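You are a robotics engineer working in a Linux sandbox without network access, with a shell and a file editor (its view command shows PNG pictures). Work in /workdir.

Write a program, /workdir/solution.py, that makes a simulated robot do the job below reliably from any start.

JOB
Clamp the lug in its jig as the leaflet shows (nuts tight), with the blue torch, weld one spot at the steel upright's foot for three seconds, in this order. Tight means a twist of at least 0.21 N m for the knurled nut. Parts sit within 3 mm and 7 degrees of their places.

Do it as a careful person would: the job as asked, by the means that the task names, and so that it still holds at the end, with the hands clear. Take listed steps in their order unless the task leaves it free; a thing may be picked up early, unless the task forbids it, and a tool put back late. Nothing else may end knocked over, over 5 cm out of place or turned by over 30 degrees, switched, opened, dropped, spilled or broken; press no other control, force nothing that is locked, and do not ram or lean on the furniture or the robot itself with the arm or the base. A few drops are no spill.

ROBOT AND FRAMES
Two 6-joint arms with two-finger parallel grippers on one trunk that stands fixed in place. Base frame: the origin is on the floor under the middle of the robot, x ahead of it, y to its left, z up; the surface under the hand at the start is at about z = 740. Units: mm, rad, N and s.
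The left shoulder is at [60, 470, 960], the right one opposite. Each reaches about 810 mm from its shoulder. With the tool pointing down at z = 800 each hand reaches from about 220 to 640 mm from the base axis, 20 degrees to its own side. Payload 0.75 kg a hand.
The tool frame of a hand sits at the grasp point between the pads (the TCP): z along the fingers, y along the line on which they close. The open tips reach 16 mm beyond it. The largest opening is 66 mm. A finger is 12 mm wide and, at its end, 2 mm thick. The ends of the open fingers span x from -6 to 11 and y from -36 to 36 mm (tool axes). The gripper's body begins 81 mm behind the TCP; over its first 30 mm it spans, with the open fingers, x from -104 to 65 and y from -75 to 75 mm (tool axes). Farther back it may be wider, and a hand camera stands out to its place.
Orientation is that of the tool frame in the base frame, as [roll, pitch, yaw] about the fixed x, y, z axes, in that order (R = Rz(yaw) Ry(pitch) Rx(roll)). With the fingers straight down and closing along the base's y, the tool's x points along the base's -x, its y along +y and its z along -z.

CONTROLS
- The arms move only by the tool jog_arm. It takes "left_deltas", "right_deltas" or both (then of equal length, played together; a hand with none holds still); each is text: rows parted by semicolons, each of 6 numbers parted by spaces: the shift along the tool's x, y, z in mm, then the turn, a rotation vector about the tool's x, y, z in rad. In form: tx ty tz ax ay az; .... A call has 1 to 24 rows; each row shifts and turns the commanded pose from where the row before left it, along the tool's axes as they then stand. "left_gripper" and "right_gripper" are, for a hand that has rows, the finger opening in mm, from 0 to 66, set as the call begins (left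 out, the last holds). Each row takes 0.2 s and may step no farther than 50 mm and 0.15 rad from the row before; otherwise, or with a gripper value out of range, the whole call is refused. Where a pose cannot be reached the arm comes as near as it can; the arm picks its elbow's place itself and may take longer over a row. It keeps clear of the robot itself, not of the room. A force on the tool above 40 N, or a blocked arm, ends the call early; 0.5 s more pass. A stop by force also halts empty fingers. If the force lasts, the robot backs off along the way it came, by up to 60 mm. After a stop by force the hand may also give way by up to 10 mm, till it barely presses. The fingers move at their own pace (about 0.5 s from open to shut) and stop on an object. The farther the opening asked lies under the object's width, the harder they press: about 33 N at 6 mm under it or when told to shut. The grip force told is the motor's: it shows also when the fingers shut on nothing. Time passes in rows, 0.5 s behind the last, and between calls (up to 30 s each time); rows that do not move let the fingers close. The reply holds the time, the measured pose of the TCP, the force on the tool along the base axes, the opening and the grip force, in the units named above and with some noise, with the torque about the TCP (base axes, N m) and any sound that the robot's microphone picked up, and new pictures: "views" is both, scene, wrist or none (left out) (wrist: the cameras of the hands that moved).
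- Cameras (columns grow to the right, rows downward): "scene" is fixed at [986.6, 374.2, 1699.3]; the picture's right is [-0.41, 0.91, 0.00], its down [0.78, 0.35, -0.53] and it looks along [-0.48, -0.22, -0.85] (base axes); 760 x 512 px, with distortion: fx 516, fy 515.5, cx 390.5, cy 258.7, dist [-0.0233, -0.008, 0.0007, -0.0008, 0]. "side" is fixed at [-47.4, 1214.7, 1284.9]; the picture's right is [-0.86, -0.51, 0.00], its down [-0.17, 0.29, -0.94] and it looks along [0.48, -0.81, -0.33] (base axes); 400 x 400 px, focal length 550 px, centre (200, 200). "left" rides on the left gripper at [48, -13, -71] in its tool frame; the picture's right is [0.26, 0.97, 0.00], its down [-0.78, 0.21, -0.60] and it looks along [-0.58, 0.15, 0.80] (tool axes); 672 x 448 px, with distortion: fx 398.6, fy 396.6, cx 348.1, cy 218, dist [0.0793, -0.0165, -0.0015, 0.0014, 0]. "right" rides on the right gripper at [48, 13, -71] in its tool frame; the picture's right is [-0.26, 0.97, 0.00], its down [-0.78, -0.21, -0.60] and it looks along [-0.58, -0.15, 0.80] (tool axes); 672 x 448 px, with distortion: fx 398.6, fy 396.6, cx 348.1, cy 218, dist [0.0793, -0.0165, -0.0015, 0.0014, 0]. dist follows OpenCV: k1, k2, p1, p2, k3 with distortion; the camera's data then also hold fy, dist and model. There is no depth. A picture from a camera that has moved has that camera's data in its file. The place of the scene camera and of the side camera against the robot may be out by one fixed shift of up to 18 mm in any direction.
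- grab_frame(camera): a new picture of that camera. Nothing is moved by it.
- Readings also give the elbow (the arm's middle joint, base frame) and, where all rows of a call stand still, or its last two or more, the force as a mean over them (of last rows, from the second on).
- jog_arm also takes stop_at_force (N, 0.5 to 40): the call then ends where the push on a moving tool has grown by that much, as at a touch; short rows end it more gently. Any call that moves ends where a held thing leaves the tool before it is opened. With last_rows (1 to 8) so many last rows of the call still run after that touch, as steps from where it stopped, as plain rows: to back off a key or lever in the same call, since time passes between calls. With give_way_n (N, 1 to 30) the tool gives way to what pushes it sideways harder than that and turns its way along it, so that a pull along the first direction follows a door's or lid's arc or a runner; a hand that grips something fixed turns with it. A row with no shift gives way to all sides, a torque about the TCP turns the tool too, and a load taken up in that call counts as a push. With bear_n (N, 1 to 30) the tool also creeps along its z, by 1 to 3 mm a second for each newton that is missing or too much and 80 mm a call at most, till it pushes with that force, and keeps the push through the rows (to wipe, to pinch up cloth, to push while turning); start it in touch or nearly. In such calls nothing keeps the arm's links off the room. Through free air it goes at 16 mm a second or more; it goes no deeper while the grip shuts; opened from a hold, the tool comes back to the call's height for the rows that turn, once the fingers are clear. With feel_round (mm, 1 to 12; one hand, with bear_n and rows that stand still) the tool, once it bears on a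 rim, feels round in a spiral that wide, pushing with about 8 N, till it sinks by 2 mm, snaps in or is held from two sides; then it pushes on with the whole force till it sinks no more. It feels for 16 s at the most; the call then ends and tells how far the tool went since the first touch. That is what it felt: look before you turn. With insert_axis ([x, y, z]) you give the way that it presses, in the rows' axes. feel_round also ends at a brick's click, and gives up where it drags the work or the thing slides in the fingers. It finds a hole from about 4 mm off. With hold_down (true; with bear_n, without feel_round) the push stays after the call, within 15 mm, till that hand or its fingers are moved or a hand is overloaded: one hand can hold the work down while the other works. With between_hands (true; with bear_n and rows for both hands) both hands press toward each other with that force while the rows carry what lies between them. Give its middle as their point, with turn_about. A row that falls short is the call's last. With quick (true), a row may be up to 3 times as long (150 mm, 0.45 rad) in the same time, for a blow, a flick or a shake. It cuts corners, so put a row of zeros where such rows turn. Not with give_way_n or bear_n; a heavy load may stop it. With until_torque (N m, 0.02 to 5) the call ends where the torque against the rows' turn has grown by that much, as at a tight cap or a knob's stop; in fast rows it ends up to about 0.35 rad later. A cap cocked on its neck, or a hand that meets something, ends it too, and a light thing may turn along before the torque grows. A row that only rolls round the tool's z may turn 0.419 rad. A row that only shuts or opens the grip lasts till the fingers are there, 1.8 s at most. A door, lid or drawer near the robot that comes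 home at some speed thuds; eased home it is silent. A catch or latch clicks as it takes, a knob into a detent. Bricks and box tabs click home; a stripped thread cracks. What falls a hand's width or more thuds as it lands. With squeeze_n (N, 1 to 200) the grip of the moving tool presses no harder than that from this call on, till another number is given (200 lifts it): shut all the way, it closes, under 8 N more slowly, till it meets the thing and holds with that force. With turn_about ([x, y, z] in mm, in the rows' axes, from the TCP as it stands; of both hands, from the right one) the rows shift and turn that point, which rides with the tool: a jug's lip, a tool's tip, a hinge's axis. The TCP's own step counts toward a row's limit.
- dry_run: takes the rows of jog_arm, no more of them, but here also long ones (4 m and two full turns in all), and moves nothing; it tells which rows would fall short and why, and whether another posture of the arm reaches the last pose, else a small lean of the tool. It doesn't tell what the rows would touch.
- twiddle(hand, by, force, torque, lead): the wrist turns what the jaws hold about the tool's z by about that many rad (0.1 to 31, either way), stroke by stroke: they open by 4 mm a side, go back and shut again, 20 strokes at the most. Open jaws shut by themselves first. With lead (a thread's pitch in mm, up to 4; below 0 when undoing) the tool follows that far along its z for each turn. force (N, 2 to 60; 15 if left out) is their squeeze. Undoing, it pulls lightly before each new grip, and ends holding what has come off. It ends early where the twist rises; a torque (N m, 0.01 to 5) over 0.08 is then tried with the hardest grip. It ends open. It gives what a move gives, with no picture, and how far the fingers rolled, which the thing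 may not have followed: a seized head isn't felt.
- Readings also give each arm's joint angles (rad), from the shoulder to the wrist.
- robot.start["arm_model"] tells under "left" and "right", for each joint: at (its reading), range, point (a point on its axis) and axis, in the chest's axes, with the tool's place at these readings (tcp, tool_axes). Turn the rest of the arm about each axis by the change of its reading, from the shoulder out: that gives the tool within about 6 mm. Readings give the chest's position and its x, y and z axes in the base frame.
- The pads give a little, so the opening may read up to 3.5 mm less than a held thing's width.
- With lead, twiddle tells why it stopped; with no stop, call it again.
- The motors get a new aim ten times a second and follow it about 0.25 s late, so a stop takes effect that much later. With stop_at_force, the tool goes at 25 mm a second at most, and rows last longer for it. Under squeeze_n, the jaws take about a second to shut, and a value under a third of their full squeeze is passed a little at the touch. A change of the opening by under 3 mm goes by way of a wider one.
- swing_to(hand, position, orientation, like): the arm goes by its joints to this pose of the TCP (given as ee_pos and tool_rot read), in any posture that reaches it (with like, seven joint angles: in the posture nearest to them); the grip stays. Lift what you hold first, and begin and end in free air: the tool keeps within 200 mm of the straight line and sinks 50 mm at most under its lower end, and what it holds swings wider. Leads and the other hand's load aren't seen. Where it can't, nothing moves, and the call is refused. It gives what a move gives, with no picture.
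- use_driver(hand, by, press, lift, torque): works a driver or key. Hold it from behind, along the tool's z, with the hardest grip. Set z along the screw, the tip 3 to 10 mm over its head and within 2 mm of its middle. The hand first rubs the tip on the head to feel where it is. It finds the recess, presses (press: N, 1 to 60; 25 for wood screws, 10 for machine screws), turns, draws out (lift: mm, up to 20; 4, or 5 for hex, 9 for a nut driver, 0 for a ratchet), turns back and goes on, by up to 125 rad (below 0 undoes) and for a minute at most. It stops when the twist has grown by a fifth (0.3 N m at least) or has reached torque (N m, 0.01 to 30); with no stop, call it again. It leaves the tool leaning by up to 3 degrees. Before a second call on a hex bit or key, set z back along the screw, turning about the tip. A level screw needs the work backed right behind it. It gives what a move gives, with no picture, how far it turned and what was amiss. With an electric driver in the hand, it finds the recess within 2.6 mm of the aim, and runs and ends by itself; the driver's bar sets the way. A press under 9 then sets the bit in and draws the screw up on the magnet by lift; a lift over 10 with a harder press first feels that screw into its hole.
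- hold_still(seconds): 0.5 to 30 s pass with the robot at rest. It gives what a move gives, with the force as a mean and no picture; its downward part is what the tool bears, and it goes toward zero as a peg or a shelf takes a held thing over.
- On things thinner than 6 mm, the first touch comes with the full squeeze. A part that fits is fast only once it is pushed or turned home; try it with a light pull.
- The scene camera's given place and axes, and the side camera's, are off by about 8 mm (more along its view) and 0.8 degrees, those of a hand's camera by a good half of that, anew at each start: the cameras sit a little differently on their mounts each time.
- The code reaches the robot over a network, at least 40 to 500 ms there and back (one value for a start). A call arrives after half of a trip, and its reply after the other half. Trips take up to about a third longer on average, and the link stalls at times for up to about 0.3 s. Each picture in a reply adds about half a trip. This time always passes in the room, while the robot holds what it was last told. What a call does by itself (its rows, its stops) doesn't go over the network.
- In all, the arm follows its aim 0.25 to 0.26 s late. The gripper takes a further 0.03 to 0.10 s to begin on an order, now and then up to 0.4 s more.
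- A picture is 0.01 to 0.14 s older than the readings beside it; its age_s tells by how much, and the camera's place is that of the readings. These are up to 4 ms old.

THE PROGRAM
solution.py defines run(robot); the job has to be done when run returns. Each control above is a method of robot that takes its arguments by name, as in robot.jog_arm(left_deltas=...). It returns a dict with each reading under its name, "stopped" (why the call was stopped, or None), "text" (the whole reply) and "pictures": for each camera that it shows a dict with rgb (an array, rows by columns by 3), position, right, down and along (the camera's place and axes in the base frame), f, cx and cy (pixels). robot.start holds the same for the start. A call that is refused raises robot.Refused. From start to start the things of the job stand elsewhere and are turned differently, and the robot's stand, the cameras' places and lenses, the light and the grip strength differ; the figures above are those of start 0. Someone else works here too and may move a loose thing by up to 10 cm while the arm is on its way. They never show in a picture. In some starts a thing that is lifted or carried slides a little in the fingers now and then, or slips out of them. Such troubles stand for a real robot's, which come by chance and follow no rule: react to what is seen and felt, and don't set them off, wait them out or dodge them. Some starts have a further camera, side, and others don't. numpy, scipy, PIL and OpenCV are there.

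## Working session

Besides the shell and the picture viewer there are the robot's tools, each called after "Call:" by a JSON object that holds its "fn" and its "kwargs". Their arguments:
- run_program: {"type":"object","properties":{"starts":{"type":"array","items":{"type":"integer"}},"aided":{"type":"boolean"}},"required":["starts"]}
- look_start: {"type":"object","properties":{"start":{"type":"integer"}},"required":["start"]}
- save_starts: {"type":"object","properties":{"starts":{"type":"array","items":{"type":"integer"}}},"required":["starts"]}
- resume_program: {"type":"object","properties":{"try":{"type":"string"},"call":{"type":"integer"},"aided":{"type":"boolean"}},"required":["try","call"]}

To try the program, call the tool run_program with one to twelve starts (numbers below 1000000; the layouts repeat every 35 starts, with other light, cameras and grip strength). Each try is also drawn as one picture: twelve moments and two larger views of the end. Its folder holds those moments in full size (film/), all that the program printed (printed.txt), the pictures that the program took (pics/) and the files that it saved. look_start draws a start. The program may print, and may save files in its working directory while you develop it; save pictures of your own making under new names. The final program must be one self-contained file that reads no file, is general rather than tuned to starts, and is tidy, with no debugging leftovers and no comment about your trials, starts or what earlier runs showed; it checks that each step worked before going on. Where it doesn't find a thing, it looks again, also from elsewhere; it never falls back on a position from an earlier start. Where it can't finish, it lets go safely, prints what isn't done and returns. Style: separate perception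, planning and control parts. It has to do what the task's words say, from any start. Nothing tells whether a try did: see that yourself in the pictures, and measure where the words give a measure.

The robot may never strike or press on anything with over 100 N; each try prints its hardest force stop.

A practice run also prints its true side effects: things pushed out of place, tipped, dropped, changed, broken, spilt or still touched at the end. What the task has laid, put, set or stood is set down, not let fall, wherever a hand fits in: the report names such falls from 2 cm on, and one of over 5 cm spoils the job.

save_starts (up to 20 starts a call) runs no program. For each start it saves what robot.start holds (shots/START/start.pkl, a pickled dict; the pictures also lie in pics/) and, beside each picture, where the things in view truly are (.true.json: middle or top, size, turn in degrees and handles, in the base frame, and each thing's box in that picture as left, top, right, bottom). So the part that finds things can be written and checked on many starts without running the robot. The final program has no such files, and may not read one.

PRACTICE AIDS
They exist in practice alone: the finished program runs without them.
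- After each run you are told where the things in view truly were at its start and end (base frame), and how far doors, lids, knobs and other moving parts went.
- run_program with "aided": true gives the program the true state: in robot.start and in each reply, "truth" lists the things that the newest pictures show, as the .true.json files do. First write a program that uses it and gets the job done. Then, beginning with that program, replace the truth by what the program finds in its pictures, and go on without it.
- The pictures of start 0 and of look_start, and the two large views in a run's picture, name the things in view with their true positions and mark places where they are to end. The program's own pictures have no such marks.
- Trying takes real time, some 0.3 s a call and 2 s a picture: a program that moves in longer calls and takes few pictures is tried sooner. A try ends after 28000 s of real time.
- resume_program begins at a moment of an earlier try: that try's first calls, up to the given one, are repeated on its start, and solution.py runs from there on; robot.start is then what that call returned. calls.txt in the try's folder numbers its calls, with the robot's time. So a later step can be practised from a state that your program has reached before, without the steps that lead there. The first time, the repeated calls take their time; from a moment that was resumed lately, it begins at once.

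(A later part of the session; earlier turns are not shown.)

Call:
{"fn": "run_program", "kwargs": {"starts": [1209,1244,1279,1314,1349,1384,1222,1257,1292,1327], "aided": true}}

```text
start 1209: the program ran to its end; ended at 843 s after 469 calls; force stops 0; side effects: none; picture: runs/042_start1209/film.png
truly, at the start (base frame, mm): slotted plate middle [495.0, 312.0, 764.0], turned -68.0 degrees; steel upright middle [562.0, 403.0, 785.0], turned 22.0 degrees; gusset middle [584.0, 347.0, 771.0], turned -68.0 degrees; strap clamp middle [435.0, 100.0, 746.0], turned 56.0 degrees; gusset middle [607.0, 291.0, 771.0], turned -68.0 degrees; strap clamp middle [571.0, 105.0, 746.0], turned -60.0 degrees; knurled nut middle [416.0, -406.0, 749.0], turned 135.0 degrees; knurled nut middle [506.0, -590.0, 749.0], turned -157.0 degrees; blue torch middle [565.0, -361.0, 796.0], turned -90.0 degrees; blue torch trigger middle [565.0, -360.0, 835.0], slid to -0.0 (shut 0.0, open 5.0)
truly, at the end (base frame, mm): slotted plate middle [545.0, -80.0, 764.0], turned 0.0 degrees; steel upright middle [545.0, -85.0, 796.0], turned 0.0 degrees; gusset middle [520.0, -67.0, 782.0], turned 0.0 degrees; strap clamp middle [435.0, 100.0, 746.0], turned 56.0 degrees; gusset middle [570.0, -67.0, 782.0], turned 0.0 degrees; strap clamp middle [571.0, 105.0, 746.0], turned -60.0 degrees; knurled nut middle [416.0, -406.0, 749.0], turned 135.0 degrees; knurled nut middle [506.0, -590.0, 749.0], turned -157.0 degrees; blue torch middle [566.0, -361.0, 796.0], turned -90.0 degrees; blue torch trigger middle [566.0, -360.0, 835.0], slid to -0.0 (shut 0.0, open 5.0); slotted board middle [540.0, 330.0, 750.0], turned -68.0 degrees; blue torch hose middle [718.0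, -510.0, 756.0]; leaflet middle [886.0, 87.0, 873.0], turned -72.0 degrees
truly, parts that move: blue torch trigger slides from 0 (shut) to 5 (open) mm: -0 at the start, -0 to 5.1 on the way, -0 at the end; tack welder switch turns from 0 (shut) to 90 (open) degrees: 90 at the start, 90 to 90 on the way, 90 at the end
03] pressed 0.0 0 q1 0.927
467 locate torch [ 21.5 -279.54 75.89 0.17 -0.22 89.55] moved [-0.69 0.65 -0.85 0.35 0.09 -0.35] 0.82 270 0.82 270 TRUE [  21. -281.   56.] -90.0 0
469 watch right moved [-0.37 -0.62 -0.94 -0.4 0.11 -0.15] ['0.74 302', '0.79 460'] F [1.5 0.3 2. ]
469 BEAD 33.046165784200035 5.0282254 3
== checkpoint step12 call 469 t=1091
ALL DONE
calls 469 pics 171 wait 896 total 1091

start 1244: the program ran to its end; ended at 698 s after 313 calls; force stops 0; side effects: lj upright on the floor; picture: runs/042_start1244/film.png
truly, at the start (base frame, mm): slotted plate middle [495.0, 312.0, 764.0], turned -68.0 degrees; steel upright middle [562.0, 403.0, 785.0], turned 22.0 degrees; gusset middle [584.0, 347.0, 771.0], turned -68.0 degrees; strap clamp middle [435.0, 100.0, 746.0], turned 56.0 degrees; gusset middle [607.0, 291.0, 771.0], turned -68.0 degrees; strap clamp middle [571.0, 105.0, 746.0], turned -60.0 degrees; knurled nut middle [416.0, -406.0, 749.0], turned 135.0 degrees; knurled nut middle [506.0, -590.0, 749.0], turned -157.0 degrees; blue torch middle [565.0, -361.0, 796.0], turned -90.0 degrees; blue torch trigger middle [565.0, -360.0, 835.0], slid to -0.0 (shut 0.0, open 5.0); slotted board middle [542.0, 330.0, 750.0], turned -68.0 degrees
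truly, at the end (base frame, mm): slotted plate middle [546.0, -80.0, 764.0], turned 0.0 degrees; steel upright middle [299.0, -31.0, 27.0], turned 172.0 degrees; gusset middle [584.0, 347.0, 771.0], turned -68.0 degrees; strap clamp middle [435.0, 101.0, 746.0], turned 55.0 degrees; gusset middle [606.0, 291.0, 771.0], turned -68.0 degrees; strap clamp middle [571.0, 105.0, 746.0], turned -60.0 degrees; knurled nut middle [416.0, -406.0, 749.0], turned 135.0 degrees; knurled nut middle [506.0, -590.0, 749.0], turned -157.0 degrees; blue torch middle [565.0, -361.0, 796.0], turned -90.0 degrees; blue torch trigger middle [565.0, -360.0, 835.0], slid to -0.0 (shut 0.0, open 5.0); slotted board middle [541.0, 330.0, 750.0], turned -68.0 degrees
truly, parts that move: blue torch trigger slides from 0 (shut) to 5 (open) mm: -0 at the start, -0 to -0 on the way, -0 at the end; tack welder switch turns from 0 (shut) to 90 (open) degrees: 90 at the start, 90 to 90 on the way, 90 at the end
 step(whim=0.3 * len(troubles)):
       ~~~~^^^^^^^^^^^^^^^^^^^^^^^^^^
  File "solution.py", line 2105, in install
    move = self.planner.next_move(self.bench.loose(kind), seat, whim)
  File "solution.py", line 1586, in next_move
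    raise Trouble(f"no hand can bring the {kind.name} to its seat")
<run_path>.Trouble: no hand can bring the upright to its seat
calls 313 pics 102 wait 641 total 842

start 1279: the program ran to its end; ended at 1138 s after 564 calls; force stops 0; side effects: lj gusset1 is still touched; picture: runs/042_start1279/film.png
truly, at the start (base frame, mm): slotted plate middle [495.0, 312.0, 764.0], turned -68.0 degrees; steel upright middle [561.0, 403.0, 785.0], turned 22.0 degrees; gusset middle [584.0, 347.0, 771.0], turned -68.0 degrees; strap clamp middle [435.0, 100.0, 746.0], turned 56.0 degrees; gusset middle [606.0, 292.0, 771.0], turned -68.0 degrees; strap clamp middle [571.0, 105.0, 746.0], turned -60.0 degrees; knurled nut middle [416.0, -406.0, 749.0], turned 135.0 degrees; knurled nut middle [506.0, -590.0, 749.0], turned -157.0 degrees; blue torch middle [565.0, -360.0, 796.0], turned -90.0 degrees; blue torch trigger middle [565.0, -360.0, 835.0], slid to -0.0 (shut 0.0, open 5.0); slotted board middle [542.0, 331.0, 750.0], turned -68.0 degrees
truly, at the end (base frame, mm): slotted plate middle [545.0, -80.0, 764.0], turned 0.0 degrees; steel upright middle [545.0, -86.0, 796.0], turned 0.0 degrees; gusset middle [583.0, 348.0, 771.0], turned -68.0 degrees; strap clamp middle [440.0, 110.0, 746.0], turned 55.0 degrees; gusset middle [544.0, -71.0, 853.0], turned 1.0 degrees; strap clamp middle [571.0, 105.0, 746.0], turned -60.0 degrees; knurled nut middle [416.0, -406.0, 749.0], turned 135.0 degrees; knurled nut middle [506.0, -590.0, 749.0], turned -157.0 degrees; blue torch middle [565.0, -360.0, 796.0], turned -90.0 degrees; blue torch trigger middle [565.0, -360.0, 835.0], slid to -0.0 (shut 0.0, open 5.0); leaflet middle [886.0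, 87.0, 873.0], turned -72.0 degrees; slotted board middle [541.0, 331.0, 750.0], turned -68.0 degrees
truly, parts that move: blue torch trigger slides from 0 (shut) to 5 (open) mm: -0 at the start, -0 to -0 on the way, -0 at the end; tack welder switch turns from 0 (shut) to 90 (open) degrees: 90 at the start, 90 to 90 on the way, 90 at the end
^^^^^^^^^^^^^^^^^^^^^^^^^^^^^^^^
  File "solution.py", line 2015, in bring
    arm.glide(shift(0, aside, above + 18) @ tool, pace=8)
    ~~~~~~~~~^^^^^^^^^^^^^^^^^^^^^^^^^^^^^^^^^^^^^^^^^^^^
  File "solution.py", line 1799, in glide
    raise Trouble(f"a pose is out of the {self.hand} arm's reach")
<run_path>.Trouble: a pose is out of the right arm's reach
calls 564 pics 176 wait 1044 total 1355

start 1314: the program ran to its end; ended at 985 s after 481 calls; force stops 0; side effects: none; picture: runs/042_start1314/film.png
truly, at the start (base frame, mm): slotted plate middle [495.0, 312.0, 764.0], turned -68.0 degrees; steel upright middle [561.0, 403.0, 785.0], turned 22.0 degrees; gusset middle [584.0, 347.0, 771.0], turned -68.0 degrees; strap clamp middle [435.0, 100.0, 746.0], turned 56.0 degrees; gusset middle [606.0, 292.0, 771.0], turned -68.0 degrees; strap clamp middle [571.0, 105.0, 746.0], turned -60.0 degrees; knurled nut middle [416.0, -406.0, 749.0], turned 135.0 degrees; knurled nut middle [506.0, -590.0, 749.0], turned -157.0 degrees; blue torch middle [565.0, -360.0, 796.0], turned -90.0 degrees; blue torch trigger middle [565.0, -360.0, 835.0], slid to -0.0 (shut 0.0, open 5.0); slotted board middle [542.0, 331.0, 750.0], turned -68.0 degrees
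truly, at the end (base frame, mm): slotted plate middle [545.0, -79.0, 764.0], turned 0.0 degrees; steel upright middle [545.0, -85.0, 796.0], turned 0.0 degrees; gusset middle [569.0, -67.0, 782.0], turned 0.0 degrees; strap clamp middle [435.0, 104.0, 746.0], turned 54.0 degrees; gusset middle [519.0, -66.0, 782.0], turned 0.0 degrees; strap clamp middle [571.0, 105.0, 746.0], turned -60.0 degrees; knurled nut middle [416.0, -406.0, 749.0], turned 135.0 degrees; knurled nut middle [506.0, -590.0, 749.0], turned -157.0 degrees; blue torch middle [566.0, -364.0, 796.0], turned -90.0 degrees; blue torch trigger middle [566.0, -363.0, 835.0], slid to -0.0 (shut 0.0, open 5.0); slotted board middle [541.0, 332.0, 750.0], turned -68.0 degrees; blue torch hose middle [724.0, -507.0, 756.0]; leaflet middle [886.0, 87.0, 873.0], turned -72.0 degrees
truly, parts that move: blue torch trigger slides from 0 (shut) to 5 (open) mm: -0 at the start, -0 to 5 on the way, -0 at the end; tack welder switch turns from 0 (shut) to 90 (open) degrees: 90 at the start, 90 to 90 on the way, 90 at the end
.1 ] pressed 0.0 0 q1 0.961
479 locate torch [ 22.7 -283.03 76.09 0.42 -0.56 89.83] moved [ 0.87 -2.79 -1.21 0.46 0.21 -0.02] 0.82 321 0.82 321 TRUE [  21. -284.   56.] -90.0 0
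481 watch right moved [-0.96 -0.2 -0.69 -0.4 0.21 -0.05] ['0.71 303', '0.78 452'] F [1.4 1.3 2.6]
481 BEAD 19.775134404500324 4.48402 2
== checkpoint step12 call 481 t=1240
ALL DONE
calls 481 pics 180 wait 1034 total 1240

start 1349: the program ran to its end; ended at 1028 s after 486 calls; force stops 0; side effects: lj gusset0 is still touched; lj gusset0 does not stay where it was left; picture: runs/042_start1349/film.png
truly, at the start (base frame, mm): slotted plate middle [495.0, 312.0, 764.0], turned -68.0 degrees; steel upright middle [561.0, 403.0, 785.0], turned 22.0 degrees; gusset middle [584.0, 347.0, 771.0], turned -68.0 degrees; strap clamp middle [435.0, 100.0, 746.0], turned 56.0 degrees; gusset middle [606.0, 292.0, 771.0], turned -68.0 degrees; strap clamp middle [571.0, 105.0, 746.0], turned -60.0 degrees; knurled nut middle [416.0, -406.0, 749.0], turned 135.0 degrees; knurled nut middle [506.0, -590.0, 749.0], turned -157.0 degrees; blue torch middle [565.0, -360.0, 796.0], turned -90.0 degrees; blue torch trigger middle [565.0, -360.0, 835.0], slid to -0.0 (shut 0.0, open 5.0)
truly, at the end (base frame, mm): slotted plate middle [545.0, -80.0, 764.0], turned 0.0 degrees; steel upright middle [545.0, -86.0, 796.0], turned 0.0 degrees; gusset middle [551.0, -75.0, 859.0], turned -1.0 degrees; strap clamp middle [435.0, 101.0, 746.0], turned 56.0 degrees; gusset middle [606.0, 292.0, 771.0], turned -68.0 degrees; strap clamp middle [571.0, 105.0, 746.0], turned -60.0 degrees; knurled nut middle [416.0, -406.0, 749.0], turned 135.0 degrees; knurled nut middle [506.0, -590.0, 749.0], turned -157.0 degrees; blue torch middle [565.0, -360.0, 796.0], turned -90.0 degrees; blue torch trigger middle [565.0, -360.0, 835.0], slid to -0.0 (shut 0.0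, open 5.0); leaflet middle [886.0, 87.0, 873.0], turned -72.0 degrees; slotted board middle [542.0, 331.0, 750.0], turned -68.0 degrees
truly, parts that move: blue torch trigger slides from 0 (shut) to 5 (open) mm: -0 at the start, -0 to -0 on the way, -0 at the end; tack welder switch turns from 0 (shut) to 90 (open) degrees: 90 at the start, 90 to 90 on the way, 90 at the end
^^^^^^^^^^^^^^^^^^^^^^^^^^^^^^^^^
  File "solution.py", line 2015, in bring
    arm.glide(shift(0, aside, above + 18) @ tool, pace=8)
    ~~~~~~~~~^^^^^^^^^^^^^^^^^^^^^^^^^^^^^^^^^^^^^^^^^^^^
  File "solution.py", line 1799, in glide
    raise Trouble(f"a pose is out of the {self.hand} arm's reach")
<run_path>.Trouble: a pose is out of the right arm's reach
calls 486 pics 155 wait 977 total 1257

start 1384: the program ran to its end; ended at 904 s after 431 calls; force stops 0; side effects: lj gusset1 is still touched; lj gusset1 does not stay where it was left; picture: runs/042_start1384/film.png
truly, at the start (base frame, mm): slotted plate middle [495.0, 312.0, 764.0], turned -68.0 degrees; steel upright middle [562.0, 403.0, 785.0], turned 22.0 degrees; gusset middle [584.0, 347.0, 771.0], turned -68.0 degrees; strap clamp middle [435.0, 100.0, 746.0], turned 56.0 degrees; gusset middle [607.0, 291.0, 771.0], turned -68.0 degrees; strap clamp middle [571.0, 105.0, 746.0], turned -60.0 degrees; knurled nut middle [416.0, -406.0, 749.0], turned 135.0 degrees; knurled nut middle [506.0, -590.0, 749.0], turned -157.0 degrees; blue torch middle [565.0, -361.0, 796.0], turned -90.0 degrees; blue torch trigger middle [565.0, -360.0, 835.0], slid to -0.0 (shut 0.0, open 5.0); slotted board middle [542.0, 330.0, 750.0], turned -68.0 degrees
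truly, at the end (base frame, mm): slotted plate middle [545.0, -80.0, 764.0], turned 0.0 degrees; steel upright middle [545.0, -86.0, 796.0], turned 0.0 degrees; gusset middle [584.0, 348.0, 771.0], turned -68.0 degrees; strap clamp middle [435.0, 100.0, 746.0], turned 56.0 degrees; gusset middle [550.0, -72.0, 858.0], turned 0.0 degrees; strap clamp middle [571.0, 105.0, 746.0], turned -60.0 degrees; knurled nut middle [416.0, -406.0, 749.0], turned 135.0 degrees; knurled nut middle [506.0, -590.0, 749.0], turned -157.0 degrees; blue torch middle [565.0, -361.0, 796.0], turned -90.0 degrees; blue torch trigger middle [565.0, -360.0, 835.0], slid to -0.0 (shut 0.0, open 5.0); leaflet middle [886.0, 87.0, 873.0], turned -72.0 degrees; slotted board middle [541.0, 330.0, 750.0], turned -68.0 degrees
truly, parts that move: blue torch trigger slides from 0 (shut) to 5 (open) mm: -0 at the start, -0 to -0 on the way, -0 at the end; tack welder switch turns from 0 (shut) to 90 (open) degrees: 90 at the start, 90 to 90 on the way, 90 at the end
^^^^^^^^^^^^^^^^^^^^^^^^^^^^^^^^^
  File "solution.py", line 2015, in bring
    arm.glide(shift(0, aside, above + 18) @ tool, pace=8)
    ~~~~~~~~~^^^^^^^^^^^^^^^^^^^^^^^^^^^^^^^^^^^^^^^^^^^^
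  File "solution.py", line 1799, in glide
    raise Trouble(f"a pose is out of the {self.hand} arm's reach")
<run_path>.Trouble: a pose is out of the right arm's reach
calls 431 pics 129 wait 858 total 1104

start 1222: the program ran to its end; ended at 626 s after 329 calls; force stops 0; side effects: none; picture: runs/042_start1222/film.png
truly, at the start (base frame, mm): slotted plate middle [520.0, 359.0, 764.0], turned -102.0 degrees; steel upright middle [626.0, 398.0, 785.0], turned -12.0 degrees; gusset middle [614.0, 339.0, 771.0], turned -102.0 degrees; strap clamp middle [497.0, 135.0, 746.0], turned -152.0 degrees; gusset middle [601.0, 280.0, 771.0], turned -102.0 degrees; strap clamp middle [685.0, 120.0, 746.0], turned 25.0 degrees; knurled nut middle [470.0, -370.0, 749.0], turned 11.0 degrees; knurled nut middle [403.0, -493.0, 749.0], turned 144.0 degrees; blue torch middle [565.0, -261.0, 796.0], turned -90.0 degrees; blue torch trigger middle [565.0, -260.0, 835.0], slid to -0.0 (shut 0.0, open 5.0)
truly, at the end (base frame, mm): slotted plate middle [545.0, 20.0, 764.0], turned 0.0 degrees; steel upright middle [626.0, 398.0, 785.0], turned -12.0 degrees; gusset middle [614.0, 339.0, 771.0], turned -102.0 degrees; strap clamp middle [622.0, 19.0, 774.0], turned 1.0 degrees; gusset middle [601.0, 280.0, 771.0], turned -102.0 degrees; strap clamp middle [468.0, 20.0, 774.0], turned -180.0 degrees; knurled nut middle [470.0, -370.0, 749.0], turned 11.0 degrees; knurled nut middle [403.0, -493.0, 749.0], turned 144.0 degrees; blue torch middle [565.0, -261.0, 796.0], turned -90.0 degrees; blue torch trigger middle [565.0, -260.0, 835.0], slid to -0.0 (shut 0.0, open 5.0); slotted board middle [569.0, 348.0, 750.0], turned -102.0 degrees
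truly, parts that move: blue torch trigger slides from 0 (shut) to 5 (open) mm: -0 at the start, -0 to -0 on the way, -0 at the end; tack welder switch turns from 0 (shut) to 90 (open) degrees: 90 at the start, 90 to 90 on the way, 90 at the end
', '0.80 212'] F [ 5.6 -5.6 -2.2]
328 watch right moved [-1.14 1.71 -1.36 -0.19 0.05 0.22] ['0.84 252', '0.81 796', '0.83 121'] F [-6.2 -3.4 0.7]
328     clamp [ -77.51 0.53 28.03 0.26 0.21 -179.97] slip [0. 0. 0. 0. 0. 0.] TRUE [-77.   0.  34.] -180.0 0
328 SET clamp True 0.81 333 [ 0.19 0.53 0.03 0.13 -0.16 0.03]
== checkpoint step2 call 329 t=848
ALL DONE
calls 329 pics 149 wait 698 total 848

start 1257: the program ran to its end; ended at 533 s after 277 calls; force stops 0; side effects: none; picture: runs/042_start1257/film.png
truly, at the start (base frame, mm): slotted plate middle [520.0, 359.0, 764.0], turned -102.0 degrees; steel upright middle [626.0, 398.0, 785.0], turned -12.0 degrees; gusset middle [614.0, 339.0, 771.0], turned -102.0 degrees; strap clamp middle [497.0, 135.0, 746.0], turned -152.0 degrees; gusset middle [601.0, 280.0, 771.0], turned -102.0 degrees; strap clamp middle [685.0, 120.0, 746.0], turned 25.0 degrees; knurled nut middle [470.0, -370.0, 749.0], turned 11.0 degrees; knurled nut middle [403.0, -493.0, 749.0], turned 144.0 degrees; blue torch middle [565.0, -261.0, 796.0], turned -90.0 degrees; blue torch trigger middle [565.0, -260.0, 835.0], slid to -0.0 (shut 0.0, open 5.0); slotted board middle [569.0, 348.0, 750.0], turned -102.0 degrees
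truly, at the end (base frame, mm): slotted plate middle [545.0, 20.0, 764.0], turned 0.0 degrees; steel upright middle [626.0, 398.0, 785.0], turned -12.0 degrees; gusset middle [614.0, 339.0, 771.0], turned -102.0 degrees; strap clamp middle [622.0, 20.0, 774.0], turned -1.0 degrees; gusset middle [601.0, 280.0, 771.0], turned -102.0 degrees; strap clamp middle [468.0, 20.0, 774.0], turned -180.0 degrees; knurled nut middle [470.0, -370.0, 749.0], turned 11.0 degrees; knurled nut middle [403.0, -493.0, 749.0], turned 144.0 degrees; blue torch middle [565.0, -261.0, 796.0], turned -90.0 degrees; blue torch trigger middle [565.0, -260.0, 835.0], slid to -0.0 (shut 0.0, open 5.0); slotted board middle [569.0, 348.0, 750.0], turned -102.0 degrees
truly, parts that move: blue torch trigger slides from 0 (shut) to 5 (open) mm: -0 at the start, -0 to -0 on the way, -0 at the end; tack welder switch turns from 0 (shut) to 90 (open) degrees: 90 at the start, 90 to 90 on the way, 90 at the end
', '0.88 176'] F [ 5.3 -7.4 -2.4]
276 watch right moved [-0.52 2.82 -0.68 -0.15 -0.11 0.27] ['0.88 241', '0.91 769', '0.93 99'] F [-7.9 -5.1 -0.1]
276     clamp [-77.49 -0.2 27.95 0.18 -0.9 179.91] slip [0. 0. 0. 0. 0. 0.] TRUE [-77.   0.  34.] -180.0 0
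276 SET clamp True 0.90 276 [ 0.21 -0.2 -0.05 0.57 0.11 -0.09]
== checkpoint step2 call 277 t=689
ALL DONE
calls 277 pics 115 wait 566 total 689

start 1292: the program ran to its end; ended at 515 s after 296 calls; force stops 0; side effects: none; picture: runs/042_start1292/film.png
truly, at the start (base frame, mm): slotted plate middle [520.0, 359.0, 764.0], turned -102.0 degrees; steel upright middle [626.0, 398.0, 785.0], turned -12.0 degrees; gusset middle [614.0, 339.0, 771.0], turned -102.0 degrees; strap clamp middle [497.0, 135.0, 746.0], turned -152.0 degrees; gusset middle [601.0, 280.0, 771.0], turned -102.0 degrees; strap clamp middle [685.0, 120.0, 746.0], turned 25.0 degrees; knurled nut middle [470.0, -370.0, 749.0], turned 11.0 degrees; knurled nut middle [403.0, -493.0, 749.0], turned 144.0 degrees; blue torch middle [565.0, -261.0, 796.0], turned -90.0 degrees; slotted board middle [569.0, 348.0, 750.0], turned -102.0 degrees; blue torch trigger middle [565.0, -260.0, 835.0], slid to -0.0 (shut 0.0, open 5.0)
truly, at the end (base frame, mm): slotted plate middle [545.0, 20.0, 764.0], turned 0.0 degrees; steel upright middle [626.0, 398.0, 785.0], turned -12.0 degrees; gusset middle [614.0, 339.0, 771.0], turned -102.0 degrees; strap clamp middle [622.0, 20.0, 774.0], turned 0.0 degrees; gusset middle [601.0, 280.0, 771.0], turned -102.0 degrees; strap clamp middle [468.0, 20.0, 774.0], turned 180.0 degrees; knurled nut middle [470.0, -370.0, 749.0], turned 11.0 degrees; knurled nut middle [403.0, -493.0, 749.0], turned 144.0 degrees; blue torch middle [565.0, -261.0, 796.0], turned -90.0 degrees; blue torch trigger middle [565.0, -260.0, 835.0], slid to -0.0 (shut 0.0, open 5.0); slotted board middle [569.0, 348.0, 750.0], turned -102.0 degrees
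truly, parts that move: blue torch trigger slides from 0 (shut) to 5 (open) mm: -0 at the start, -0 to -0 on the way, -0 at the end; tack welder switch turns from 0 (shut) to 90 (open) degrees: 90 at the start, 90 to 90 on the way, 90 at the end
.91 542', '0.89 181'] F [ 5. -7.2 -1.8]
295 watch right moved [ 0.51 2.8 0.8 -0.07 -0.23 0.27] ['0.85 241', '0.86 783', '0.90 106'] F [-9. -6.6 -0.5]
295     clamp [-77.39 0.4 28.05 0.18 -1.85 179.66] slip [0. 0. 0. 0. 0. 0.] TRUE [-77.   0.  34.] 180.0 0
295 SET clamp True 0.89 287 [ 0.31 0.4 0.05 1.18 0.12 -0.33]
== checkpoint step2 call 296 t=724
ALL DONE
calls 296 pics 123 wait 591 total 724

start 1327: the program ran to its end; ended at 728 s after 418 calls; force stops 0; side effects: none; picture: runs/042_start1327/film.png
truly, at the start (base frame, mm): slotted plate middle [520.0, 359.0, 764.0], turned -102.0 degrees; steel upright middle [626.0, 398.0, 785.0], turned -12.0 degrees; gusset middle [614.0, 339.0, 771.0], turned -102.0 degrees; strap clamp middle [497.0, 135.0, 746.0], turned -152.0 degrees; gusset middle [601.0, 280.0, 771.0], turned -102.0 degrees; strap clamp middle [685.0, 120.0, 746.0], turned 25.0 degrees; knurled nut middle [470.0, -370.0, 749.0], turned 11.0 degrees; knurled nut middle [403.0, -493.0, 749.0], turned 144.0 degrees; blue torch middle [565.0, -261.0, 796.0], turned -90.0 degrees; blue torch trigger middle [565.0, -260.0, 835.0], slid to -0.0 (shut 0.0, open 5.0)
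truly, at the end (base frame, mm): slotted plate middle [546.0, 20.0, 764.0], turned 180.0 degrees; steel upright middle [626.0, 398.0, 785.0], turned -12.0 degrees; gusset middle [614.0, 339.0, 771.0], turned -102.0 degrees; strap clamp middle [622.0, 20.0, 774.0], turned 0.0 degrees; gusset middle [601.0, 280.0, 771.0], turned -102.0 degrees; strap clamp middle [468.0, 20.0, 774.0], turned 180.0 degrees; knurled nut middle [470.0, -370.0, 749.0], turned 11.0 degrees; knurled nut middle [403.0, -493.0, 749.0], turned 144.0 degrees; blue torch middle [565.0, -261.0, 796.0], turned -90.0 degrees; blue torch trigger middle [565.0, -260.0, 835.0], slid to -0.0 (shut 0.0, open 5.0); slotted board middle [569.0, 348.0, 750.0], turned -102.0 degrees
truly, parts that move: blue torch trigger slides from 0 (shut) to 5 (open) mm: -0 at the start, -0 to -0 on the way, -0 at the end; tack welder switch turns from 0 (shut) to 90 (open) degrees: 90 at the start, 90 to 90 on the way, 90 at the end
'0.90 226'] F [-0.6 1.5 -0.4]
417 watch right moved [-0.37 2.55 -0.59 -0.04 -0.08 0.45] ['0.85 247', '0.88 801', '0.91 121'] F [-8.6 -5.5 -1.3]
417     clamp [-77.08 -0.59 28.17 -0.14 -0.18 179.62] slip [0. 0. 0. 0. 0. 0.] TRUE [-77.   0.  34.] 180.0 0
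417 SET clamp True 0.90 348 [ 0.62 -0.59 0.17 0.11 -0.09 -0.38]
== checkpoint step2 call 418 t=987
ALL DONE
calls 418 pics 181 wait 805 total 987
```

```bash
cd /workdir; ls; wc -l src/*; ./dg 042 | head -120
```

```text
al.py
ba.py
build.py
dbg
dev.py
dg
exp
old
pics
pr
rc
runs
shots
shp.py
solution.py
src
src_bak_028
src_bak_035
src_bak_036
src_bak_040
src_bak_041
start0
sub.py
tile.py
tmp
viz.py
   184 src/a_geom.py
   163 src/b_shapes.py
   327 src/c_fit.py
    68 src/d_hand.py
   150 src/e_model.py
   313 src/f_bench.py
   451 src/g_plan.py
   187 src/h_arm.py
   503 src/j_job.py
    17 src/z_run.py
  2363 total
--- runs/042_start1209
--- runs/042_start1222
--- runs/042_start1244
49 STOP left stopped in row 7 (left hand): the held thing left the tool; the commanded pose is now the measured one []
50 TROUBLE the plate slipped out of the fingers
205 STOP right stopped in row 5 (right hand): the held thing left the tool; the commanded pose is now the measured one []
206 TROUBLE the upright slipped out of the fingers
300 TROUBLE no hand can bring the upright to its seat
307 TROUBLE no hand can bring the upright to its seat
309 TROUBLE no hand can bring the upright to its seat
311 TROUBLE no hand can bring the upright to its seat
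313 TROUBLE no hand can bring the upright to its seat
--- runs/042_start1257
--- runs/042_start1279
109 TROUBLE the hand does not get down to the plate
363 TROUBLE the gusset does not show in the fingers
408 TROUBLE a pose is out of the right arm's reach
455 TROUBLE a pose is out of the right arm's reach
492 TROUBLE a pose is out of the right arm's reach
529 TROUBLE a pose is out of the right arm's reach
564 TROUBLE a pose is out of the right arm's reach
--- runs/042_start1292
--- runs/042_start1314
--- runs/042_start1327
66 STOP left stopped in row 24 (left hand): the held thing left the tool; the commanded pose is now the measured one []
67 TROUBLE the plate slipped out of the fingers
--- runs/042_start1349
290 TROUBLE the gusset does not show in the fingers
338 TROUBLE a pose is out of the right arm's reach
373 TROUBLE a pose is out of the right arm's reach
413 TROUBLE a pose is out of the right arm's reach
450 TROUBLE a pose is out of the right arm's reach
486 TROUBLE a pose is out of the right arm's reach
--- runs/042_start1384
272 TROUBLE a pose is out of the right arm's reach
311 TROUBLE a pose is out of the right arm's reach
351 TROUBLE a pose is out of the right arm's reach
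391 TROUBLE a pose is out of the right arm's reach
431 TROUBLE a pose is out of the right arm's reach
```

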